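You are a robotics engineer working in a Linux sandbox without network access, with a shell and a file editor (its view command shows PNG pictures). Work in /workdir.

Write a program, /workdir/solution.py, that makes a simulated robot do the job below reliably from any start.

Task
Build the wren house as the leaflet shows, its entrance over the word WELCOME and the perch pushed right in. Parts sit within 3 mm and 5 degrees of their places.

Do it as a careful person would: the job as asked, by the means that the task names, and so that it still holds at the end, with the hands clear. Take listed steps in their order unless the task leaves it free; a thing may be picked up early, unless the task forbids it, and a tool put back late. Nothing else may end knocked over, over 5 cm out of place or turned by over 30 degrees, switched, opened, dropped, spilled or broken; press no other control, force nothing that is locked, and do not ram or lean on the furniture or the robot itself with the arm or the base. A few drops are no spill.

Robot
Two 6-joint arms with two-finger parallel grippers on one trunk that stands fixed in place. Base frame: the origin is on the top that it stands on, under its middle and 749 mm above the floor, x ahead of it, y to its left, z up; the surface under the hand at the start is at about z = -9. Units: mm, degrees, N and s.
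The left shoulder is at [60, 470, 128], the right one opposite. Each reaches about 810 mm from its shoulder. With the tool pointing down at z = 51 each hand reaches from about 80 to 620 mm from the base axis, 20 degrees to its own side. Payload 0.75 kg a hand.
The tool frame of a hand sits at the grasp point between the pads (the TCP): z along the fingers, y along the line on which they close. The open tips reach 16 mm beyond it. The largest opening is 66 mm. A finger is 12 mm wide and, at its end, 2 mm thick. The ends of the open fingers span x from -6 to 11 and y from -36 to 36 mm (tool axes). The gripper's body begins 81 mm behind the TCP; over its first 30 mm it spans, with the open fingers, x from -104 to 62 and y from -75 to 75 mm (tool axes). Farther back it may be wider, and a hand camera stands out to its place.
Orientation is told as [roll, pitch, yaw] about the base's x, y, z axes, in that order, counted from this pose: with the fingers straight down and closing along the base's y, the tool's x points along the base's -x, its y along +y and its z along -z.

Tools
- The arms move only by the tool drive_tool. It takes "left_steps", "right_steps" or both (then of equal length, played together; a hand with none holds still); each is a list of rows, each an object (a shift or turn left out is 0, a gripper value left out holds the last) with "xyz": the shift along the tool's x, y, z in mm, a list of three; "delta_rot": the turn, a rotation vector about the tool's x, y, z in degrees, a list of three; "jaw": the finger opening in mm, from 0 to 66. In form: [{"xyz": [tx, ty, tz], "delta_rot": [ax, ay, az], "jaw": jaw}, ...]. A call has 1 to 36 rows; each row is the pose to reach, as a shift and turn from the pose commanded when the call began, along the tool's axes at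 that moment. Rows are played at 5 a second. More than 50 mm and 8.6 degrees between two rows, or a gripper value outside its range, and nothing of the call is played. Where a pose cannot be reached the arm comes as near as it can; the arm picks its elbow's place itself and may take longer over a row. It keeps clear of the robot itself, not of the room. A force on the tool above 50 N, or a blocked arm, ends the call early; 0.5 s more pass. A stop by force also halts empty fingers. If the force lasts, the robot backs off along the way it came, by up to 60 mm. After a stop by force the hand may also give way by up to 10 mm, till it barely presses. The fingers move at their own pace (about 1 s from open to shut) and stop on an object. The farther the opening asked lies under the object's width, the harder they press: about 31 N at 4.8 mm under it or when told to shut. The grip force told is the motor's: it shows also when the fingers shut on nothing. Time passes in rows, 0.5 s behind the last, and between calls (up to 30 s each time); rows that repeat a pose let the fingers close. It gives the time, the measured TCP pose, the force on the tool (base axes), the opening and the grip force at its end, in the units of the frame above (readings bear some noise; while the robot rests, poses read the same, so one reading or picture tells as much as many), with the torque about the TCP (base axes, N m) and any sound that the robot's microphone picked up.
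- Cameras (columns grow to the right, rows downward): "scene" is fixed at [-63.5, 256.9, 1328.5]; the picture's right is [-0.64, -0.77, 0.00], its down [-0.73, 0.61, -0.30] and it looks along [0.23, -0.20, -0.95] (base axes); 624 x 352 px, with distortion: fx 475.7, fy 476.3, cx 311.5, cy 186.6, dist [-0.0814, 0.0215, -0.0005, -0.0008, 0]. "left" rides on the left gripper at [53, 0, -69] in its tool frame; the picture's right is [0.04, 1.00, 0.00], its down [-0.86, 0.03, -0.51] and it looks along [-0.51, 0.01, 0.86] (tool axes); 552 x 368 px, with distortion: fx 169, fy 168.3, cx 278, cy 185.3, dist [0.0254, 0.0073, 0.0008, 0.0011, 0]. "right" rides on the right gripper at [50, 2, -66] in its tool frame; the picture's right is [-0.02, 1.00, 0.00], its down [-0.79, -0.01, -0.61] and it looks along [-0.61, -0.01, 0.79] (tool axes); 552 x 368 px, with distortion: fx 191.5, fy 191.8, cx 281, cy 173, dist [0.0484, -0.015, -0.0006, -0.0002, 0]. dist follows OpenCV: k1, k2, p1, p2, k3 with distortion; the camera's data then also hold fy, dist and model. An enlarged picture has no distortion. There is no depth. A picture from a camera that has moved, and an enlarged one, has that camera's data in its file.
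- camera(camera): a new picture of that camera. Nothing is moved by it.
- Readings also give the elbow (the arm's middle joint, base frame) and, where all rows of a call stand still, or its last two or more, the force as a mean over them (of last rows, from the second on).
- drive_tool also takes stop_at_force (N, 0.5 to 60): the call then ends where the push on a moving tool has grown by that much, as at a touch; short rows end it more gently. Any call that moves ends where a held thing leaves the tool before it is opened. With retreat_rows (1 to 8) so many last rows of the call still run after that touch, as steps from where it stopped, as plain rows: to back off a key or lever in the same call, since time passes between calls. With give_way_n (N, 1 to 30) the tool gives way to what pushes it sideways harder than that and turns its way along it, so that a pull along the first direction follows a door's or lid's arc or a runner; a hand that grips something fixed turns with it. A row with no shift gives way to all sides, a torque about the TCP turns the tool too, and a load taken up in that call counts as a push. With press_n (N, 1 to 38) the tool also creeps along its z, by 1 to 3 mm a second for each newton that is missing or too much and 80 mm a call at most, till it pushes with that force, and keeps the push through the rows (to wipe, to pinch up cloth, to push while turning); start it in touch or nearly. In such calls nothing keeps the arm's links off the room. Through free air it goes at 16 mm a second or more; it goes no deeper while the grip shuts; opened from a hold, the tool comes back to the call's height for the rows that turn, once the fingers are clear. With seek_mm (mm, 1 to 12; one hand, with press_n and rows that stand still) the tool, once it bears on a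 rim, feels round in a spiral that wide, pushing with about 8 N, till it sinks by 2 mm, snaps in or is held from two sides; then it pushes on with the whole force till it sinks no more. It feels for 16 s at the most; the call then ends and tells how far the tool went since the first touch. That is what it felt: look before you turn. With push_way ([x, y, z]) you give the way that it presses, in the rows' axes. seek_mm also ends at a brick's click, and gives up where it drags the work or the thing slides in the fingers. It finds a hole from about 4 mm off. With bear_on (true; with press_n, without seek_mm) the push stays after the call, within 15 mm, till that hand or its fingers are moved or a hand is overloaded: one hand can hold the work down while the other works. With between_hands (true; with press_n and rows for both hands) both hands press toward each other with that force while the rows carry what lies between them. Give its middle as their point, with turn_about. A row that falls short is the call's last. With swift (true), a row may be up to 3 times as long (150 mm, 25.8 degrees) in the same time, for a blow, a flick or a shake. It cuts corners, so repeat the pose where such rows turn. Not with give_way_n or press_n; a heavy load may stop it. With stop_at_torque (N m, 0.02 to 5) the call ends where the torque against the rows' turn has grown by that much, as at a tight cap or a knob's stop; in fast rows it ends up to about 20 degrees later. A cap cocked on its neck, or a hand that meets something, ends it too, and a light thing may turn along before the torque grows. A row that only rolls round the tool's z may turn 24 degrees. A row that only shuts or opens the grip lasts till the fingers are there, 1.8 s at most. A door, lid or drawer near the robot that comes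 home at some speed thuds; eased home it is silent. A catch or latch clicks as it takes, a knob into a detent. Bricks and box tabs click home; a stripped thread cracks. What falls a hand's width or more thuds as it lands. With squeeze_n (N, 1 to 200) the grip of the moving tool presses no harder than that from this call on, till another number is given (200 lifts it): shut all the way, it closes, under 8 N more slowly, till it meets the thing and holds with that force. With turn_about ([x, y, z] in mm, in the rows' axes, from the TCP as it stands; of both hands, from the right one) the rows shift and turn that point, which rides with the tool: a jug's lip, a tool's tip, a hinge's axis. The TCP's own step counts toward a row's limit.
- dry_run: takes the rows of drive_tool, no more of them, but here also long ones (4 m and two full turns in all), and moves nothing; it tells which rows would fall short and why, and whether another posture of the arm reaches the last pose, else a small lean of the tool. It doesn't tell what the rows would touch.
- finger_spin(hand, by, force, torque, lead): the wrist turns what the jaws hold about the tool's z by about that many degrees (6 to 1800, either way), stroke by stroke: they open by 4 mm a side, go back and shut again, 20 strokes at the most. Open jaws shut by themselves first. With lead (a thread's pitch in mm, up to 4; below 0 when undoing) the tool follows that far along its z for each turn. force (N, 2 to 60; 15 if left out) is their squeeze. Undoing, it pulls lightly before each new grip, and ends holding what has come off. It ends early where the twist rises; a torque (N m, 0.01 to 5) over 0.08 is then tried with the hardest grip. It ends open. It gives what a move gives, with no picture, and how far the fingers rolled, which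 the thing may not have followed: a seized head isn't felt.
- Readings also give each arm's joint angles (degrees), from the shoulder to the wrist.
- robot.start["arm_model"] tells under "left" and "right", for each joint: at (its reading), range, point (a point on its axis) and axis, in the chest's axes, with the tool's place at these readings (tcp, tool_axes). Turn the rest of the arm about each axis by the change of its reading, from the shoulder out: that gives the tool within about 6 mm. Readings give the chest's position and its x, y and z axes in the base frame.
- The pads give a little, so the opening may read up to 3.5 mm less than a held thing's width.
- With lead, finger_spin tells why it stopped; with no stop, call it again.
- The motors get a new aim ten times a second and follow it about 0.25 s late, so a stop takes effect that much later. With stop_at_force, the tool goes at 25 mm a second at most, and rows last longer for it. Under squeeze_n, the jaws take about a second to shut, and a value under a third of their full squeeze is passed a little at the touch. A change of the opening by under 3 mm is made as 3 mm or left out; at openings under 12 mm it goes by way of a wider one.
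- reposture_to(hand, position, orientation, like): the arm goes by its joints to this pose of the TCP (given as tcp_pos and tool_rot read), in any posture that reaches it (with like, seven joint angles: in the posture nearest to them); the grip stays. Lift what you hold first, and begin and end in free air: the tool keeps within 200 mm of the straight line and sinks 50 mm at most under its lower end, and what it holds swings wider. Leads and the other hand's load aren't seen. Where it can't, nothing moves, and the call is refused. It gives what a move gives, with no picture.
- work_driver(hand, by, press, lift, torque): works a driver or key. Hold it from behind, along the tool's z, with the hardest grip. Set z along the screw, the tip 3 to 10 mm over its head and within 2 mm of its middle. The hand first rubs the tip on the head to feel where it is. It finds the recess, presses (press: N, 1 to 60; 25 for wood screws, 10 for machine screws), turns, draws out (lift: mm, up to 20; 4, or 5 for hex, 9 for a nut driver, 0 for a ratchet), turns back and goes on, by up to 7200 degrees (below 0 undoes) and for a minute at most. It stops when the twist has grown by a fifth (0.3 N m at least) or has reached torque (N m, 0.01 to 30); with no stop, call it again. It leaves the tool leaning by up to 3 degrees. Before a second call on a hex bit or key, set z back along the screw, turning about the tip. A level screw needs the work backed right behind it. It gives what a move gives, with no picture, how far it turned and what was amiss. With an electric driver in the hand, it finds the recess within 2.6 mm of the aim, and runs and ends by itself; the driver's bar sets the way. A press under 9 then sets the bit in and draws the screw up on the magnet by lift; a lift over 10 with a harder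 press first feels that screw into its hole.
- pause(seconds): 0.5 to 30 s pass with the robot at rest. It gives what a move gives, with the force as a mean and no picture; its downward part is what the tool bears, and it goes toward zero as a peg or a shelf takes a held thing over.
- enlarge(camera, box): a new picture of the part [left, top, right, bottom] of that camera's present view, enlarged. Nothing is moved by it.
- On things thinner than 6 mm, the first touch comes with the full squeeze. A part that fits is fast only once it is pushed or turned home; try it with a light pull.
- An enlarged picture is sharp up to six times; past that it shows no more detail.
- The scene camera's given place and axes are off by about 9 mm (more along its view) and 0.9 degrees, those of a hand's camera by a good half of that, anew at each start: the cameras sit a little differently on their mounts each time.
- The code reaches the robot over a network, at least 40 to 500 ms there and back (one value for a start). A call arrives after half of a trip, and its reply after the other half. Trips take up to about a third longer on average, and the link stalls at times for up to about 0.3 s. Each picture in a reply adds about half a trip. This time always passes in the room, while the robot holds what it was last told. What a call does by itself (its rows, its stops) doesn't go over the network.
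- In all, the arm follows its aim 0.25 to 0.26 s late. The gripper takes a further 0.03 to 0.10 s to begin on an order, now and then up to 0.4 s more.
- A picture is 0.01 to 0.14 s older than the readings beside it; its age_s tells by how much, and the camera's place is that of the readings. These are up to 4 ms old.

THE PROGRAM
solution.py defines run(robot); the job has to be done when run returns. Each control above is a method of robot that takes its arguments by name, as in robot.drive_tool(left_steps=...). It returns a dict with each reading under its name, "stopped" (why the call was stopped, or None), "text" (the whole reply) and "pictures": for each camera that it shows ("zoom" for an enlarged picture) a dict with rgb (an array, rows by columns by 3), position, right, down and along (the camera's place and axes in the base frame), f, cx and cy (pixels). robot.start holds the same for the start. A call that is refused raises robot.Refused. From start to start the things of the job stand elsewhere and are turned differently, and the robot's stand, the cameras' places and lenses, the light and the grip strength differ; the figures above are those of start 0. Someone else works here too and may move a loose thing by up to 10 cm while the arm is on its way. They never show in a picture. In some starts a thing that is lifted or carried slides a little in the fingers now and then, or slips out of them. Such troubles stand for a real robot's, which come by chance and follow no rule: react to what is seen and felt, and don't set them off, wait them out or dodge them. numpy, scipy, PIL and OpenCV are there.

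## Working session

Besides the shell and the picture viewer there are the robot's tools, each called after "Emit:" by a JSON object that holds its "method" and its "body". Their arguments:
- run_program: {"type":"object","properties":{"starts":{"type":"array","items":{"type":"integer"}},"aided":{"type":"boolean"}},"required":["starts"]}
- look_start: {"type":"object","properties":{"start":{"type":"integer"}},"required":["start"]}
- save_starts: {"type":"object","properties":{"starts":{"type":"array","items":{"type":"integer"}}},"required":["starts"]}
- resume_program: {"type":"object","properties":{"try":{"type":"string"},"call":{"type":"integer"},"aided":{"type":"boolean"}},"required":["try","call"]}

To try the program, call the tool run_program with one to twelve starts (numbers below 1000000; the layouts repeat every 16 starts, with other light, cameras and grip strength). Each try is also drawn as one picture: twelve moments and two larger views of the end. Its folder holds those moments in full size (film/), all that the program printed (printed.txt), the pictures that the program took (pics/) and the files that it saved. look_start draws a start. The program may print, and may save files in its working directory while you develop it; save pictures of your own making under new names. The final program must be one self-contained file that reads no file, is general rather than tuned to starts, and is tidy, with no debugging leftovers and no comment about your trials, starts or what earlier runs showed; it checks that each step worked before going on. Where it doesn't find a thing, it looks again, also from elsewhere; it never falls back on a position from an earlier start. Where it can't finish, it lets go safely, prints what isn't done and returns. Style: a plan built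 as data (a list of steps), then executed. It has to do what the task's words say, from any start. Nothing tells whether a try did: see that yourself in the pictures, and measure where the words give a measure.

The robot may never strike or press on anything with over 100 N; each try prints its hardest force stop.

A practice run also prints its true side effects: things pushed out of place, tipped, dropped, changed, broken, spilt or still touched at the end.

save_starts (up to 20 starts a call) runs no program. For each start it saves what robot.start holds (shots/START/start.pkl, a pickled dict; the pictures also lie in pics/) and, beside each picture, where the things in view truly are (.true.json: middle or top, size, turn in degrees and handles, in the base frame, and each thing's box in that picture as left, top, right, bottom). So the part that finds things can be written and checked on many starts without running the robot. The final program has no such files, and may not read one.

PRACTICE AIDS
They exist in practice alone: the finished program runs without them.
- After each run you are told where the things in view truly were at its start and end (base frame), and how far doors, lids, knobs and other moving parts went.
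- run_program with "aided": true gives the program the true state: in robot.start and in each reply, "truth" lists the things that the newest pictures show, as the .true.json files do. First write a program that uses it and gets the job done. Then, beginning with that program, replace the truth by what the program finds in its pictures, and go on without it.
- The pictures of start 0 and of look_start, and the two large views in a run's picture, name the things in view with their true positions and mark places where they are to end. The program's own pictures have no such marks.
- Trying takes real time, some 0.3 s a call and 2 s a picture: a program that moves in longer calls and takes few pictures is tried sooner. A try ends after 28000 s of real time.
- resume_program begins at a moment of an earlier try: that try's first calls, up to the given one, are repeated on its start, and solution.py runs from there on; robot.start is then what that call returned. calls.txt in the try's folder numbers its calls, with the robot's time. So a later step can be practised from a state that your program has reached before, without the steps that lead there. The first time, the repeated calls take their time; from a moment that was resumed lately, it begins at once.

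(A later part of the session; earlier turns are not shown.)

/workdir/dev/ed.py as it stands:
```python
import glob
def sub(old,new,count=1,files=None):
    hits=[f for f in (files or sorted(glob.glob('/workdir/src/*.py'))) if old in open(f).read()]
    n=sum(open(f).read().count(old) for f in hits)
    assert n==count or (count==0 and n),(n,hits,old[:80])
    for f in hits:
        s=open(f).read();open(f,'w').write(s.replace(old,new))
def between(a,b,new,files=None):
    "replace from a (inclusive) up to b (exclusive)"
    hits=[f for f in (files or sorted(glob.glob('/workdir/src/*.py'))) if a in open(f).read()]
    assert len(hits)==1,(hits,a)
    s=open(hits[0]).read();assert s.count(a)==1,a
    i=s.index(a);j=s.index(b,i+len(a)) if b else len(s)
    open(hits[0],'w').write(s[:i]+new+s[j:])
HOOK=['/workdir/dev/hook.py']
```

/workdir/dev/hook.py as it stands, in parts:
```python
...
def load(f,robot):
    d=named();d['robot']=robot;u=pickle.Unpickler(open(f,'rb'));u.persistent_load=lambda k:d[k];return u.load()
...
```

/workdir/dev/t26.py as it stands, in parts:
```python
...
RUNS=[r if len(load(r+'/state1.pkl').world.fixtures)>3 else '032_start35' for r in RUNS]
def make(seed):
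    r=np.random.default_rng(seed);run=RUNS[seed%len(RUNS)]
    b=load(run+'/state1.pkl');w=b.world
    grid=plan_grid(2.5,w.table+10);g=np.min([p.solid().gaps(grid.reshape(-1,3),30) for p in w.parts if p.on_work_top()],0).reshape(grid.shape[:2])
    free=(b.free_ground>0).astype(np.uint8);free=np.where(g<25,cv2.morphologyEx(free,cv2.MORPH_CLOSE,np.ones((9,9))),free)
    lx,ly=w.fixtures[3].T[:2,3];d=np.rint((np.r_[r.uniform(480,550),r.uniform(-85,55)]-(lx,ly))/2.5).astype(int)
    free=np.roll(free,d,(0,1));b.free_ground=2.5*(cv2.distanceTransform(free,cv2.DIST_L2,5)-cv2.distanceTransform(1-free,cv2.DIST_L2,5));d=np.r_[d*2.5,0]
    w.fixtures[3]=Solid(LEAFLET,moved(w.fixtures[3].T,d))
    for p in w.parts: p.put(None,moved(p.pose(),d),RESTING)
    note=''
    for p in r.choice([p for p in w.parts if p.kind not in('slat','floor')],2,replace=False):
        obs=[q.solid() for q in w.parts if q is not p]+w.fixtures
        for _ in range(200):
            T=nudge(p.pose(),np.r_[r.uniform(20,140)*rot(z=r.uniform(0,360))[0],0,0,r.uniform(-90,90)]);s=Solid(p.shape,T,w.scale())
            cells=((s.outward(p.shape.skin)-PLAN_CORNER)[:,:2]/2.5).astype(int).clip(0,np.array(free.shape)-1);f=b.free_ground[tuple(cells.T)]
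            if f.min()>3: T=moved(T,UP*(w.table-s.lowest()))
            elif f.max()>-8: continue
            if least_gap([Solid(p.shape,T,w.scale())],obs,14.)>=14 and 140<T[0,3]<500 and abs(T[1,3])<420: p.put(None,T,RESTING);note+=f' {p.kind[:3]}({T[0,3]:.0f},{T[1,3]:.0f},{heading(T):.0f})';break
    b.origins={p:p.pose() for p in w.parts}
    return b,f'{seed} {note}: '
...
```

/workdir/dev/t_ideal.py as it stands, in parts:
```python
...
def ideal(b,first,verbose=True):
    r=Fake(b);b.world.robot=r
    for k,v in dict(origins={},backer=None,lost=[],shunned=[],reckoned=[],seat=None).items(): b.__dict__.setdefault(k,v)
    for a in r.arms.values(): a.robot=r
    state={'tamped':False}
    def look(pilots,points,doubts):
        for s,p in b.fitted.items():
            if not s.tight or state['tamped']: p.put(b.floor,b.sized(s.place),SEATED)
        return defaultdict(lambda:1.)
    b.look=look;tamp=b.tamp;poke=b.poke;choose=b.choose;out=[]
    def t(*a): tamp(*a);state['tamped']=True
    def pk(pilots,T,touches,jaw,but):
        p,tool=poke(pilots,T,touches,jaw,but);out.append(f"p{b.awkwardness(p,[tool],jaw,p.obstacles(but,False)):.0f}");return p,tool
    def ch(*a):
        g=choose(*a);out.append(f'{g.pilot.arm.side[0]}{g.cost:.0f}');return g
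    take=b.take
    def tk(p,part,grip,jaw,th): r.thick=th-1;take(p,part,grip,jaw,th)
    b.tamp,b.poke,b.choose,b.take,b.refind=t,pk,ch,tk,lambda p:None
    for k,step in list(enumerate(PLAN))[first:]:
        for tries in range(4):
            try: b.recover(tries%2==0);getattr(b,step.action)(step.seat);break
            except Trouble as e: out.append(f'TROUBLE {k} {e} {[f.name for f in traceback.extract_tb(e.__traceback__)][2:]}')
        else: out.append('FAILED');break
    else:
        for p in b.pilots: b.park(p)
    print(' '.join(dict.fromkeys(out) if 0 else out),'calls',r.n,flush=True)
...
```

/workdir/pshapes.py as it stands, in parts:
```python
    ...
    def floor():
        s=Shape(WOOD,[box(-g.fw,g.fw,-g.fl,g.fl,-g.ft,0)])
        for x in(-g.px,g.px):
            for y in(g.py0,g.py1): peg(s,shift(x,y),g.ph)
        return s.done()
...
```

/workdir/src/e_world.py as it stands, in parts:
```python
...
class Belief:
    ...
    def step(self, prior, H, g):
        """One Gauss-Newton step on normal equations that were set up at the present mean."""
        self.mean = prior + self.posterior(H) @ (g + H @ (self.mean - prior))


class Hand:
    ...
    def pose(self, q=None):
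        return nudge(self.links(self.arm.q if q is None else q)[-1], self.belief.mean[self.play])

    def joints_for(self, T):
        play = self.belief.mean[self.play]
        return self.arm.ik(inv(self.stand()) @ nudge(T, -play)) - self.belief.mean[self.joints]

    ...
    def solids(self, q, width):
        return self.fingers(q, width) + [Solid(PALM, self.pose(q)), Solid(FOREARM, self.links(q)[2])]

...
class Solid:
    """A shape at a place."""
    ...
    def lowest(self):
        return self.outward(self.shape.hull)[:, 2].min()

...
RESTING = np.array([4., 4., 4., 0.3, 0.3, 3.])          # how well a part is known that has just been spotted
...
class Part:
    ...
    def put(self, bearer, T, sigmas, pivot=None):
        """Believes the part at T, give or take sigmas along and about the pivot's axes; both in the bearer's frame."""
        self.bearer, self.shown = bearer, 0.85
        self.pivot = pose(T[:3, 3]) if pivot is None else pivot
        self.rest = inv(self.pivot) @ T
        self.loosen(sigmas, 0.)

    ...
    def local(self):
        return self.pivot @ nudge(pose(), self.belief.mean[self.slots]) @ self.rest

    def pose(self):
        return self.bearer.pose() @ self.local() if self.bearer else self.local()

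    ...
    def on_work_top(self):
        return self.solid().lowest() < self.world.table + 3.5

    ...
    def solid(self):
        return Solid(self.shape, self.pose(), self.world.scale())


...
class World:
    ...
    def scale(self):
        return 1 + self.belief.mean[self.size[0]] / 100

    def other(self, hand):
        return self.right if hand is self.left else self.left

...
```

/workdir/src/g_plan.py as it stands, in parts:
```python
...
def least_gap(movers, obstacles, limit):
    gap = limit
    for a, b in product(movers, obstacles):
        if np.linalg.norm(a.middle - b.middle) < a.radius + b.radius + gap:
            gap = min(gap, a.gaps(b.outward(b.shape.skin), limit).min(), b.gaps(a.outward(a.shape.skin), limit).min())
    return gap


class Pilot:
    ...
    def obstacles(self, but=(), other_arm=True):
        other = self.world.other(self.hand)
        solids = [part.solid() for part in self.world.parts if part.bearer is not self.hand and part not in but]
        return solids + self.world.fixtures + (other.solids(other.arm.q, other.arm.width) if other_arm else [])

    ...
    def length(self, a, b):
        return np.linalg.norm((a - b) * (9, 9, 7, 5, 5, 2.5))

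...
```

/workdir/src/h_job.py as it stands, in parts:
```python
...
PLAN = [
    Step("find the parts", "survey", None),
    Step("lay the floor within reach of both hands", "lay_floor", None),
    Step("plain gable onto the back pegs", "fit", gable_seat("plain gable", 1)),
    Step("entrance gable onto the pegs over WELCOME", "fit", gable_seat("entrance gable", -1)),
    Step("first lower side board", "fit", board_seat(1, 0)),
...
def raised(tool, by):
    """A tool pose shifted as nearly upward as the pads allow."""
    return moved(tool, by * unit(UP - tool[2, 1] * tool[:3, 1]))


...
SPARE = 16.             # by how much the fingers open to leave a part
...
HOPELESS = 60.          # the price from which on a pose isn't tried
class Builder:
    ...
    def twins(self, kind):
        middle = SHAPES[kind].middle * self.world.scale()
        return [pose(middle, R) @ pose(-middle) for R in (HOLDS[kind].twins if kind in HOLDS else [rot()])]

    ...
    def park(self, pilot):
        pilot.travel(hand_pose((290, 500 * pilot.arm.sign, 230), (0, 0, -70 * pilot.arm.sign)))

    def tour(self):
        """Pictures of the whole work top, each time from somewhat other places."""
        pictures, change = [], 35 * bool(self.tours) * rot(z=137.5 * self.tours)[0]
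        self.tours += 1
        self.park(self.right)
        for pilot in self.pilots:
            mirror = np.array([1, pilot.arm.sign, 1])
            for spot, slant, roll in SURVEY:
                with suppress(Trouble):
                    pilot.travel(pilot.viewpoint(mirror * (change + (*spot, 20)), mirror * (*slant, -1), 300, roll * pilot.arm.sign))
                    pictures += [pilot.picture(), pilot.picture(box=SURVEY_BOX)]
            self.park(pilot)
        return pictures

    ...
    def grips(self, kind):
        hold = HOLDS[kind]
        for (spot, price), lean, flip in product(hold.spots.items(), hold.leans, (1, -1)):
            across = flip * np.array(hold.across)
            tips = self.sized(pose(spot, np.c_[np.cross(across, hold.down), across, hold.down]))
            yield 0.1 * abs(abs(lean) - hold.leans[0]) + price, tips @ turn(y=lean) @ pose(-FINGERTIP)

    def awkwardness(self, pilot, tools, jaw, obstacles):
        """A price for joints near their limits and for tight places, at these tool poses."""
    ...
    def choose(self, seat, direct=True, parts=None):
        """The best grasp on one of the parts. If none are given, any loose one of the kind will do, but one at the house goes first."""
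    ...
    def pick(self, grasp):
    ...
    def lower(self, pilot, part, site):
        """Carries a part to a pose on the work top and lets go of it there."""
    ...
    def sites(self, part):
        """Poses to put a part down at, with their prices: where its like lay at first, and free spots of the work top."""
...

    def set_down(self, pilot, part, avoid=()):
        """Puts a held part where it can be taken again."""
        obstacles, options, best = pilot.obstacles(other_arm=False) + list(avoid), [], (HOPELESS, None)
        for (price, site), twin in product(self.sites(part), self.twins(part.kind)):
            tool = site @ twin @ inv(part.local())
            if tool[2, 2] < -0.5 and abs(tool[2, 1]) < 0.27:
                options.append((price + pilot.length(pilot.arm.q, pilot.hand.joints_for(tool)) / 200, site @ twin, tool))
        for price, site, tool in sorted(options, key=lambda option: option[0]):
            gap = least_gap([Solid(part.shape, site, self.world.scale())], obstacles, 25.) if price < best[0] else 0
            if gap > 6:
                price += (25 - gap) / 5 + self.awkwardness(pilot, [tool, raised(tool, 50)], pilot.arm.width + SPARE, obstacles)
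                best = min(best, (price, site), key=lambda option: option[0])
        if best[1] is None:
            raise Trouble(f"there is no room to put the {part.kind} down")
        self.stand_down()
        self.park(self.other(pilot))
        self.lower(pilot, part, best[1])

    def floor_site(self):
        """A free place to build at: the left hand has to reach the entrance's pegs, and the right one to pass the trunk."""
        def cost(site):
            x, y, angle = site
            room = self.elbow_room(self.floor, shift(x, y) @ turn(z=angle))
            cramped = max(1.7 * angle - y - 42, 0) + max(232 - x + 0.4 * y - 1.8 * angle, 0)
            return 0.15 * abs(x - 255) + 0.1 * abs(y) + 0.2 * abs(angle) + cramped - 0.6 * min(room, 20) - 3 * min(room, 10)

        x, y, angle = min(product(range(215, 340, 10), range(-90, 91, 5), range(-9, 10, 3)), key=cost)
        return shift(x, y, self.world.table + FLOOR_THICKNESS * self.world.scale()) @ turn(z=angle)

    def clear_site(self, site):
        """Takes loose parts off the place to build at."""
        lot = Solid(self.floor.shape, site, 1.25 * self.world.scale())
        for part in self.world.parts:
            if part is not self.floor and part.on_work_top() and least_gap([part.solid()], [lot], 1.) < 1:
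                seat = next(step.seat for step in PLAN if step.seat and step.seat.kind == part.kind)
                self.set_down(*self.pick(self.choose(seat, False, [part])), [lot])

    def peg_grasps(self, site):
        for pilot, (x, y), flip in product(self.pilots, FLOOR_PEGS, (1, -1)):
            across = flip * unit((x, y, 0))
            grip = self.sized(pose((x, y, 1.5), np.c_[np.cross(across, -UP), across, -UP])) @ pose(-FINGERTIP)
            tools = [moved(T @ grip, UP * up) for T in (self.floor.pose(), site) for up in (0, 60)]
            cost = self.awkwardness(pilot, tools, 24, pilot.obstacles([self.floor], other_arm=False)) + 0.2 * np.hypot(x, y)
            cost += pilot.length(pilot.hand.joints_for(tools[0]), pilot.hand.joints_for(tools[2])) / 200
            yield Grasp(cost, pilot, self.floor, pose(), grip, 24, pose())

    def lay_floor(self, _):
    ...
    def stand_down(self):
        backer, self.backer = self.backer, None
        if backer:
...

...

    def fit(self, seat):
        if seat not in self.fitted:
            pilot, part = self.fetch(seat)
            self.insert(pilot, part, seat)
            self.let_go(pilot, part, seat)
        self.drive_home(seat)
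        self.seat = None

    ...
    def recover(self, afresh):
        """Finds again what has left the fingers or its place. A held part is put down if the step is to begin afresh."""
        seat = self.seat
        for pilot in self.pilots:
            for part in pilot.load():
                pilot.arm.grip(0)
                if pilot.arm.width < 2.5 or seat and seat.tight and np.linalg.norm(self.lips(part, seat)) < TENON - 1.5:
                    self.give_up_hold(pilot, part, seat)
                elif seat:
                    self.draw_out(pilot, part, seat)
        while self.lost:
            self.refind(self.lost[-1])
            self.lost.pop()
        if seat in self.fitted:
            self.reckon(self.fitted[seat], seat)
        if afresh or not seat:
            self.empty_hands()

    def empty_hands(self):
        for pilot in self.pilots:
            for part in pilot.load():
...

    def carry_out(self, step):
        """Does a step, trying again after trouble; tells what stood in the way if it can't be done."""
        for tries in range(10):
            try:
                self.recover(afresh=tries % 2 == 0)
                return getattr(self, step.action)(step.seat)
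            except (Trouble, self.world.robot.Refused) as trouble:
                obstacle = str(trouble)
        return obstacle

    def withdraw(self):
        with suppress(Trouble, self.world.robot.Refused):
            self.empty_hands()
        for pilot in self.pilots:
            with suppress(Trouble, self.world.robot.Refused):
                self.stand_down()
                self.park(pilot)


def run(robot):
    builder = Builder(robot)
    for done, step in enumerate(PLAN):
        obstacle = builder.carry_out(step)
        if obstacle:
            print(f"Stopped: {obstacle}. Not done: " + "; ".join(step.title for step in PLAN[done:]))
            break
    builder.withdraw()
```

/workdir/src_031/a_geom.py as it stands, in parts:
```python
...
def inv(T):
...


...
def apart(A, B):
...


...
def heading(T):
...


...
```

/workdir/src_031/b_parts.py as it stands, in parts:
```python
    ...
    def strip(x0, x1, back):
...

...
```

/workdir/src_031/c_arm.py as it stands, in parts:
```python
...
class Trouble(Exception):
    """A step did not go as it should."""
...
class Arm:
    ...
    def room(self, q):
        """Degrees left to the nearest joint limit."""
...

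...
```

```bash
cd /workdir/dev && sed -i "s/^def make(seed):/RUNS=[r if len(load(r+'\/state1.pkl').world.fixtures)>3 else '032_start35' for r in RUNS]\ndef make(seed):/" t26.py && cat > t27.py <<'E'
from t26 import *
b,note=make(int(sys.argv[1]));ideal(b,1)
for p in b.world.parts:
    if p.bearer is None: print(p.kind,p.solid().middle.round(),round(heading(p.pose())),round(p.solid().lowest()-b.world.table))
seat=b.seat
for direct in(True,False):
    g=b.choose(seat,direct);tool=g.part.pose()@g.twin@g.grip;print(g.pilot.arm.side,g.cost,g.grip[:3,2],g.pilot.hand.joints_for(tool).round())
for pilot in b.pilots:
  obs=pilot.obstacles([g.part],other_arm=False);rows=[]
  for c,grip in b.grips(seat.kind):
    for tw in b.twins(seat.kind):
        tool=g.part.pose()@tw@grip
        if tool[2,2]<-.5:
            q=pilot.hand.joints_for(tool);s=pilot.hand.solids(q,20)
            rows.append((round(min(b.awkwardness(pilot,[raised(tool,u) for u in(0,25,60)],20,obs),1e4-pilot.arm.room(q))),q.round().tolist(),round(least_gap(s[:2],obs,8.)),[round(least_gap([x],obs,16.)) for x in s[2:]]))
  print(pilot.arm.side,sorted(rows)[:6:2])
E
timeout 300 python3 t27.py 3 | cut -c1-330
```

```text
r1 l2 l4 l7 l6 l1 l62 l61 TROUBLE 7 no hand can get at the board ['fetch', 'pick'] l62 l61 TROUBLE 7 no hand can get at the board ['fetch', 'pick'] l62 l61 TROUBLE 7 no hand can get at the board ['fetch', 'pick'] l62 l61 TROUBLE 7 no hand can get at the board ['fetch', 'pick'] FAILED calls 219
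slat [ 366. -316.   15.] 85 17
slat [ 375. -379.   15.] 84 16
slat [ 369. -257.   15.] 87 17
slat [ 364. -188.   15.] 89 16
floor [255.   0.  11.] 0 0
beam [303. 355.  30.] 87 14
board [485. -64. -16.] 87 -31
pot [ 130. -180.   13.] 150 0
perch [ 215. -379.    7.] 106 7
left 62.01394550378844 [ 0.  0. -1.] [ -50.   72.   11.   -3.   97. -134.]
left 61.0 [ 0.  0. -1.] [ -50.   72.   11.   -3.   97. -134.]
left [(532, [-42.0, 63.0, 37.0, -39.0, 59.0, 69.0], -19, [-46, 16]), (535, [-41.0, 61.0, 42.0, -40.0, 57.0, 71.0], -19, [-47, 16]), (537, [-40.0, 59.0, 46.0, -41.0, 56.0, 74.0], -20, [-47, 16])]
right [(259, [43.0, 53.0, 47.0, -2.0, 79.0, 133.0], -11, [-29, 16]), (262, [43.0, 55.0, 45.0, -2.0, 81.0, -47.0], -11, [-29, 16]), (263, [43.0, 56.0, 43.0, -2.0, 82.0, 134.0], -11, [-29, 16])]
```

```bash
cd /workdir/dev && sed -i "s/^def make(seed):/RUNS=[r.replace('030_start40','032_start40') for r in RUNS]\ndef make(seed):/" t26.py && timeout 575 python3 t26.py 12 60 > t26.log; python3 - <<'E'
import re
n=0
for l in open('/workdir/dev/t26.log'):
    n+=1
    if 'TROUBLE' in l or max(map(int,re.findall(r' [lrp](\d+)',l)))>19: print(l.strip())
print(n)
E
```

```text
19  boa(309,372,84) bea(156,-43,32): l1 l1 l1 l5 l5 l3 l1 l29 l30 l10 r11 r8 r15 l5 TROUBLE 13 the left hand finds no free way ['insert', 'travel', 'route'] TROUBLE 13 the left hand finds no free way ['insert', 'travel', 'route'] l5 TROUBLE 13 the left hand finds no free way ['insert', 'travel', 'route'] TROUBLE 13 the left hand finds no free way ['insert', 'travel', 'route'] FAILED calls 343 site [265.  70.]
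21  boa(193,377,73): l1 l2 l6 l6 l4 l61 l61 TROUBLE 7 no hand can get at the board ['fetch', 'pick'] l61 l61 TROUBLE 7 no hand can get at the board ['fetch', 'pick'] l61 l61 TROUBLE 7 no hand can get at the board ['fetch', 'pick'] l61 l61 TROUBLE 7 no hand can get at the board ['fetch', 'pick'] FAILED calls 181 site [255.  20.]
24  boa(271,286,62) boa(328,407,8): l1 l3 l5 l5 l1 l2 r2 r6 r9 r8 r10 r2 r38 r4 r38 p1 calls 499 site [255.   0.]
25  pla(391,146,-83) per(153,-334,24): l1 r61 l1 l13 l15 l9 l2 l5 r1 r7 r8 r6 r7 r1 r6 p2 calls 446 site [255. -50.]
31  bea(170,-279,73) boa(302,-33,71): r1 l4 r61 l1 r8 r7 l9 l3 l6 r1 r4 r6 r5 r5 r1 r56 r4 r56 p2 calls 485 site [235. -70.]
20
```

```bash
cd /workdir/dev && cat > e1.py <<'E'
from ed import *
sub('''        if afresh or not seat:
            self.empty_hands()
''','''        if afresh or not seat:
            self.empty_hands()
        self.park_both()
''')
sub('''                self.recover(afresh=tries % 2 == 0)
''','''                if tries:
                    self.recover(afresh=tries % 2 == 0)
''')
between('''    def withdraw(self):''','''

def run(robot)''','''    def withdraw(self):
        with suppress(Trouble, self.world.robot.Refused):
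            self.empty_hands()
        self.park_both()
''')
sub('''    def tour(self):''','''    def park_both(self):
        for pilot in sorted(self.pilots, key=lambda pilot: len(pilot.load())):
            with suppress(Trouble, self.world.robot.Refused):
                self.stand_down()
                self.park(pilot)

    def tour(self):''')
sub("try: b.recover(tries%2==0);","try: tries and b.recover(tries%2==0);",files=['/workdir/dev/t_ideal.py'])
E
python3 e1.py; cat > t27.py <<'E'
from t26 import *
b,note=make(int(sys.argv[1]));seat=PLAN[int(sys.argv[2])].seat
for part in b.world.parts:
  if part.kind!=seat.kind: continue
  g=b.choose(seat,False,[part]);print(part.solid().middle.round(),round(heading(part.pose())),g.cost)
  pilot=b.left if part.pose()[1,3]>0 else b.right
  obs=pilot.obstacles([g.part],other_arm=False);rows=[]
  for c,grip in b.grips(seat.kind):
    for tw in b.twins(seat.kind):
        tool=g.part.pose()@tw@grip
        if tool[2,2]<-.5 and abs(tool[2,1])<.27:
            q=pilot.hand.joints_for(tool);s=pilot.hand.solids(q,20)
            rows.append((round(min(b.awkwardness(pilot,[raised(tool,u) for u in(0,25,60)],20,obs),1e4-pilot.arm.room(q))),grip[:3,2].round(1).tolist(),q.round().astype(int).tolist(),round(least_gap(s[:2],obs,8.)),[round(least_gap([x],obs,16.)) for x in s[2:]]))
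  if g.cost>20 or seat.tight:
    for r in sorted(rows)[:16 if seat.tight else 4]: print(r)
E
timeout 300 python3 t27.py 21 7 | cut -c1-330;timeout 300 python3 t27.py 24 14 | cut -c1-330; timeout 200 python3 t26.py "[19]"
```

```text
[193. 377.  15.] 73 3.577218480074189
[343. 243.  23.] 87 2.845270355418435
[279. 246.  22.] 87 1.0
[535. -12. -16.] 87 61.0
(382, [-0.5, 0.0, -0.9], [36, 56, 48, 25, 59, -64], -14, [-38, 16])
(382, [0.5, 0.0, -0.9], [36, 56, 48, 25, 59, -64], -14, [-38, 16])
(386, [-0.5, 0.0, -0.9], [37, 58, 44, 24, 61, -62], -14, [-38, 16])
(386, [0.5, 0.0, -0.9], [37, 58, 44, 24, 61, -62], -14, [-38, 16])
[ 208. -376.    5.] 83 4.069662958844965
(0, [0.0, 0.8, -0.6], [18, 7, 137, 13, 68, 12], 8, [14, 16])
(0, [0.0, 1.0, -0.3], [25, -9, 147, 8, 54, 22], 8, [16, 16])
(1, [0.0, 1.0, -0.3], [26, -10, 148, 8, 54, -157], 8, [12, 16])
(4, [0.0, 0.8, -0.6], [18, 5, 138, 13, 69, -168], 8, [12, 16])
(31, [0.0, 1.0, 0.3], [52, -26, 161, -23, 38, 71], 8, [-5, 16])
(49, [0.0, 0.7, -0.7], [15, 14, 132, 14, 75, 9], 8, [-6, 16])
(87, [0.0, 1.0, 0.3], [54, -27, 162, -23, 39, -107], 8, [-15, 16])
(331, [0.0, 0.6, -0.8], [14, 22, 127, 15, 82, 7], 6, [-19, 16])
(10001, [0.0, 0.7, -0.7], [16, 13, 133, 14, 76, -171], 8, [-2, 16])
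(10002, [0.0, 0.6, 0.8], [109, 3, 167, -61, 58, 166], 8, [-44, 1])
(10002, [0.0, 0.6, 0.8], [110, 5, 167, -60, 58, -12], 8, [-45, 3])
(10002, [0.0, 0.8, 0.6], [83, -22, 167, -53, 47, 126], 8, [-32, -6])
(10003, [0.0, 0.6, -0.8], [14, 21, 128, 15, 83, -173], 7, [-9, 16])
(10003, [0.0, 0.7, 0.7], [98, -11, 168, -59, 53, 149], 8, [-41, -10])
(10003, [0.0, 0.7, 0.7], [100, -9, 168, -59, 53, -29], 8, [-43, -9])
(10003, [0.0, 0.8, 0.6], [86, -20, 168, -53, 47, -51], 8, [-38, -8])
19  boa(309,372,84) bea(156,-43,32): l1 l1 l1 l5 l5 l3 l1 l29 l30 l10 r11 r8 r15 l5 TROUBLE 13 the left hand finds no free way ['insert', 'travel', 'route'] r4 p1 calls 443 site [265.  70.]
```

```bash
cd /workdir/dev && cat > e1.py <<'E'
from ed import *
between('''    def set_down(self, pilot, part, avoid=()):''','''    def floor_site(self):''','''    def set_down(self, pilot, part, suits=lambda site: True):
        """Puts a held part on a free spot, if possible one that suits."""
        def price(option):
            base, site, tool = option
            gap = least_gap([Solid(part.shape, site, self.world.scale())], obstacles, 25.)
            if gap < 6:
                return np.inf
            return base + (25 - gap) / 5 + self.awkwardness(pilot, [tool, raised(tool, 50)], pilot.arm.width + SPARE, obstacles)

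        obstacles, options, tried = pilot.obstacles(other_arm=False), [], []
        for (base, site), twin in product(self.sites(part), self.twins(part.kind)):
            tool = site @ twin @ inv(part.local())
            if tool[2, 2] < -0.5 and abs(tool[2, 1]) < 0.27:
                options.append((base + pilot.length(pilot.arm.q, pilot.hand.joints_for(tool)) / 200, site @ twin, tool))
        for cost, site in sorted(((price(option), option[1]) for option in options), key=lambda priced: priced[0]):
            if cost < (12 if tried else HOPELESS) and all(sum(apart(site, other)) > 70 for other in tried):
                tried.append(site)
                if suits(site):
                    tried = [site]
                    break
        if not tried:
            raise Trouble(f"there is no room to put the {part.kind} down")
        self.stand_down()
        self.park(self.other(pilot))
        self.lower(pilot, part, tried[0])

''')
between('''        lot = Solid(self.floor.shape, site, 1.25 * self.world.scale())
''','''    def peg_grasps(self, site):''','''        def clear(T):
            return least_gap([Solid(part.shape, T, self.world.scale())], [lot], 2.) > 1

        lot = Solid(self.floor.shape, site, 1.25 * self.world.scale())
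        for part in self.world.parts:
            if part is not self.floor and part.on_work_top() and not clear(part.pose()):
                seat = next(step.seat for step in PLAN if step.seat and step.seat.kind == part.kind)
                self.set_down(*self.pick(self.choose(seat, False, [part])), lambda T: apart(T, site)[0] > 190 and clear(T))

''')
between('''        for pilot in self.pilots:
            if pilot.load():
                return pilot, pilot.load()[0]''','''    def fit(self, seat):''','''        def better(site):
            probe.kind = seat.kind
            probe.put(None, site, RESTING)
            return self.choose(seat, True, [probe]).cost < min(grasp.cost - 10, 20)

        for pilot in self.pilots:
            if pilot.load():
                return pilot, pilot.load()[0]
        if not self.fitted:
            self.seat = None
            self.lay_floor(None)
        self.seat, grasp, probe = seat, self.choose(seat), self.world.probe
        interim = self.choose(seat, False) if grasp.cost > 22 else grasp
        if interim.cost < grasp.cost - 16:
            self.set_down(*self.pick(interim), better)
            grasp = self.choose(seat)
        return self.pick(grasp)

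''')
E
python3 e1.py; sed -i "s/^def make(seed):/RUNS=[r.replace('029_start14','031_start30') for r in RUNS]\ndef make(seed):/" t26.py; time timeout 570 python3 t26.py "[19,21,24,25,31,3]"
```

```text
19  boa(309,372,84) bea(156,-43,32): l1 l1 l1 l5 l5 l3 l1 l2 l10 r11 r8 r15 l5 TROUBLE 13 the left hand finds no free way ['insert', 'travel', 'route'] r4 p1 calls 441 site [265.  70.]
21  bea(147,-146,69) boa(398,406,-0): r1 l1 l3 l6 l6 l1 l2 r3 r9 r12 r7 r10 r4 r5 p1 calls 504 site [255.  15.]
24  boa(271,286,62) boa(328,407,8): l1 l3 l5 l5 l1 l2 r2 r6 r9 r8 r10 r2 r38 r4 r38 r45 r5 r5 p1 calls 498 site [255.   0.]
25  pla(391,146,-83) per(153,-334,24): l1 r61 l1 l13 l13 l15 l9 l2 l5 r1 r7 r8 r6 r7 r1 r6 p2 calls 446 site [255. -50.]
31  bea(170,-279,73) boa(302,-33,71): r1 l4 r61 l1 r8 r8 r7 l9 l3 l6 r1 r4 r6 r5 r5 r1 r56 r4 r56 r64 r23 r11 r11 p2 calls 484 site [235. -70.]
3  pla(411,236,-97) pot(225,-89,-143): r1 l2 l4 l6 l6 l1 l2 r2 r8 r11 r7 r9 r3 r5 p1 calls 496 site [255.   0.]
real	3m22.247s
user	6m24.274s
sys	0m0.254s
```

```bash
cd /workdir && cat build.sh && wc -l src/*.py && ./build.sh && grep -n "FAULT" solution.py | head; ls
```

```text
#!/bin/bash
# usage: build.sh [last_step] [run_dir step]   |  build.sh final
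cd /workdir
if [ "$1" = final ]; then cat src/*.py > solution.py; exit; fi
R=None; [ -n "$2" ] && R="('$2',$3)" && grep "STEP $3 \|END" runs/$2/log.txt | head -1
{ cat src/*.py; echo "LAST=${1:-99};RESUME=$R;FAULTS=\"$FAULTS\""; cat dev/hook.py; } > solution.py
python3 -c "import ast;ast.parse(open('solution.py').read())"
   178 src/a_geom.py
    95 src/b_parts.py
   132 src/c_arm.py
    92 src/d_vision.py
   397 src/e_world.py
   300 src/f_survey.py
   169 src/g_plan.py
   776 src/h_job.py
  2139 total
2140:LAST=99;RESUME=None;FAULTS=""
2231:wrap_method(Builder,'refind',lambda r,b,p:FAULTS and note('TRUTH',p.solid().middle,str([t for t in Dev.last.get('truth',[]) if p.kind.split()[-1] in str(t)])[:400]))
2233:    if FAULTS:
2234:        r=Inj.rng=np.random.default_rng(int(robot.start['pictures']['scene']['rgb'].sum()));exec(FAULTS)
ba2.pkl
build.sh
cal27.pkl
calfit.py
calfit2.py
camposes.py
dev
drift.sh
fitshape.py
gf.py
gv.py
kin.py
l.sh
lay.py
lib0.py
mont.py
old
p.sh
pics
pshapes.py
runs
s.sh
shots
slides.sh
solution.py
src
src_023
src_024
src_030
src_031
start0
v.sh
```

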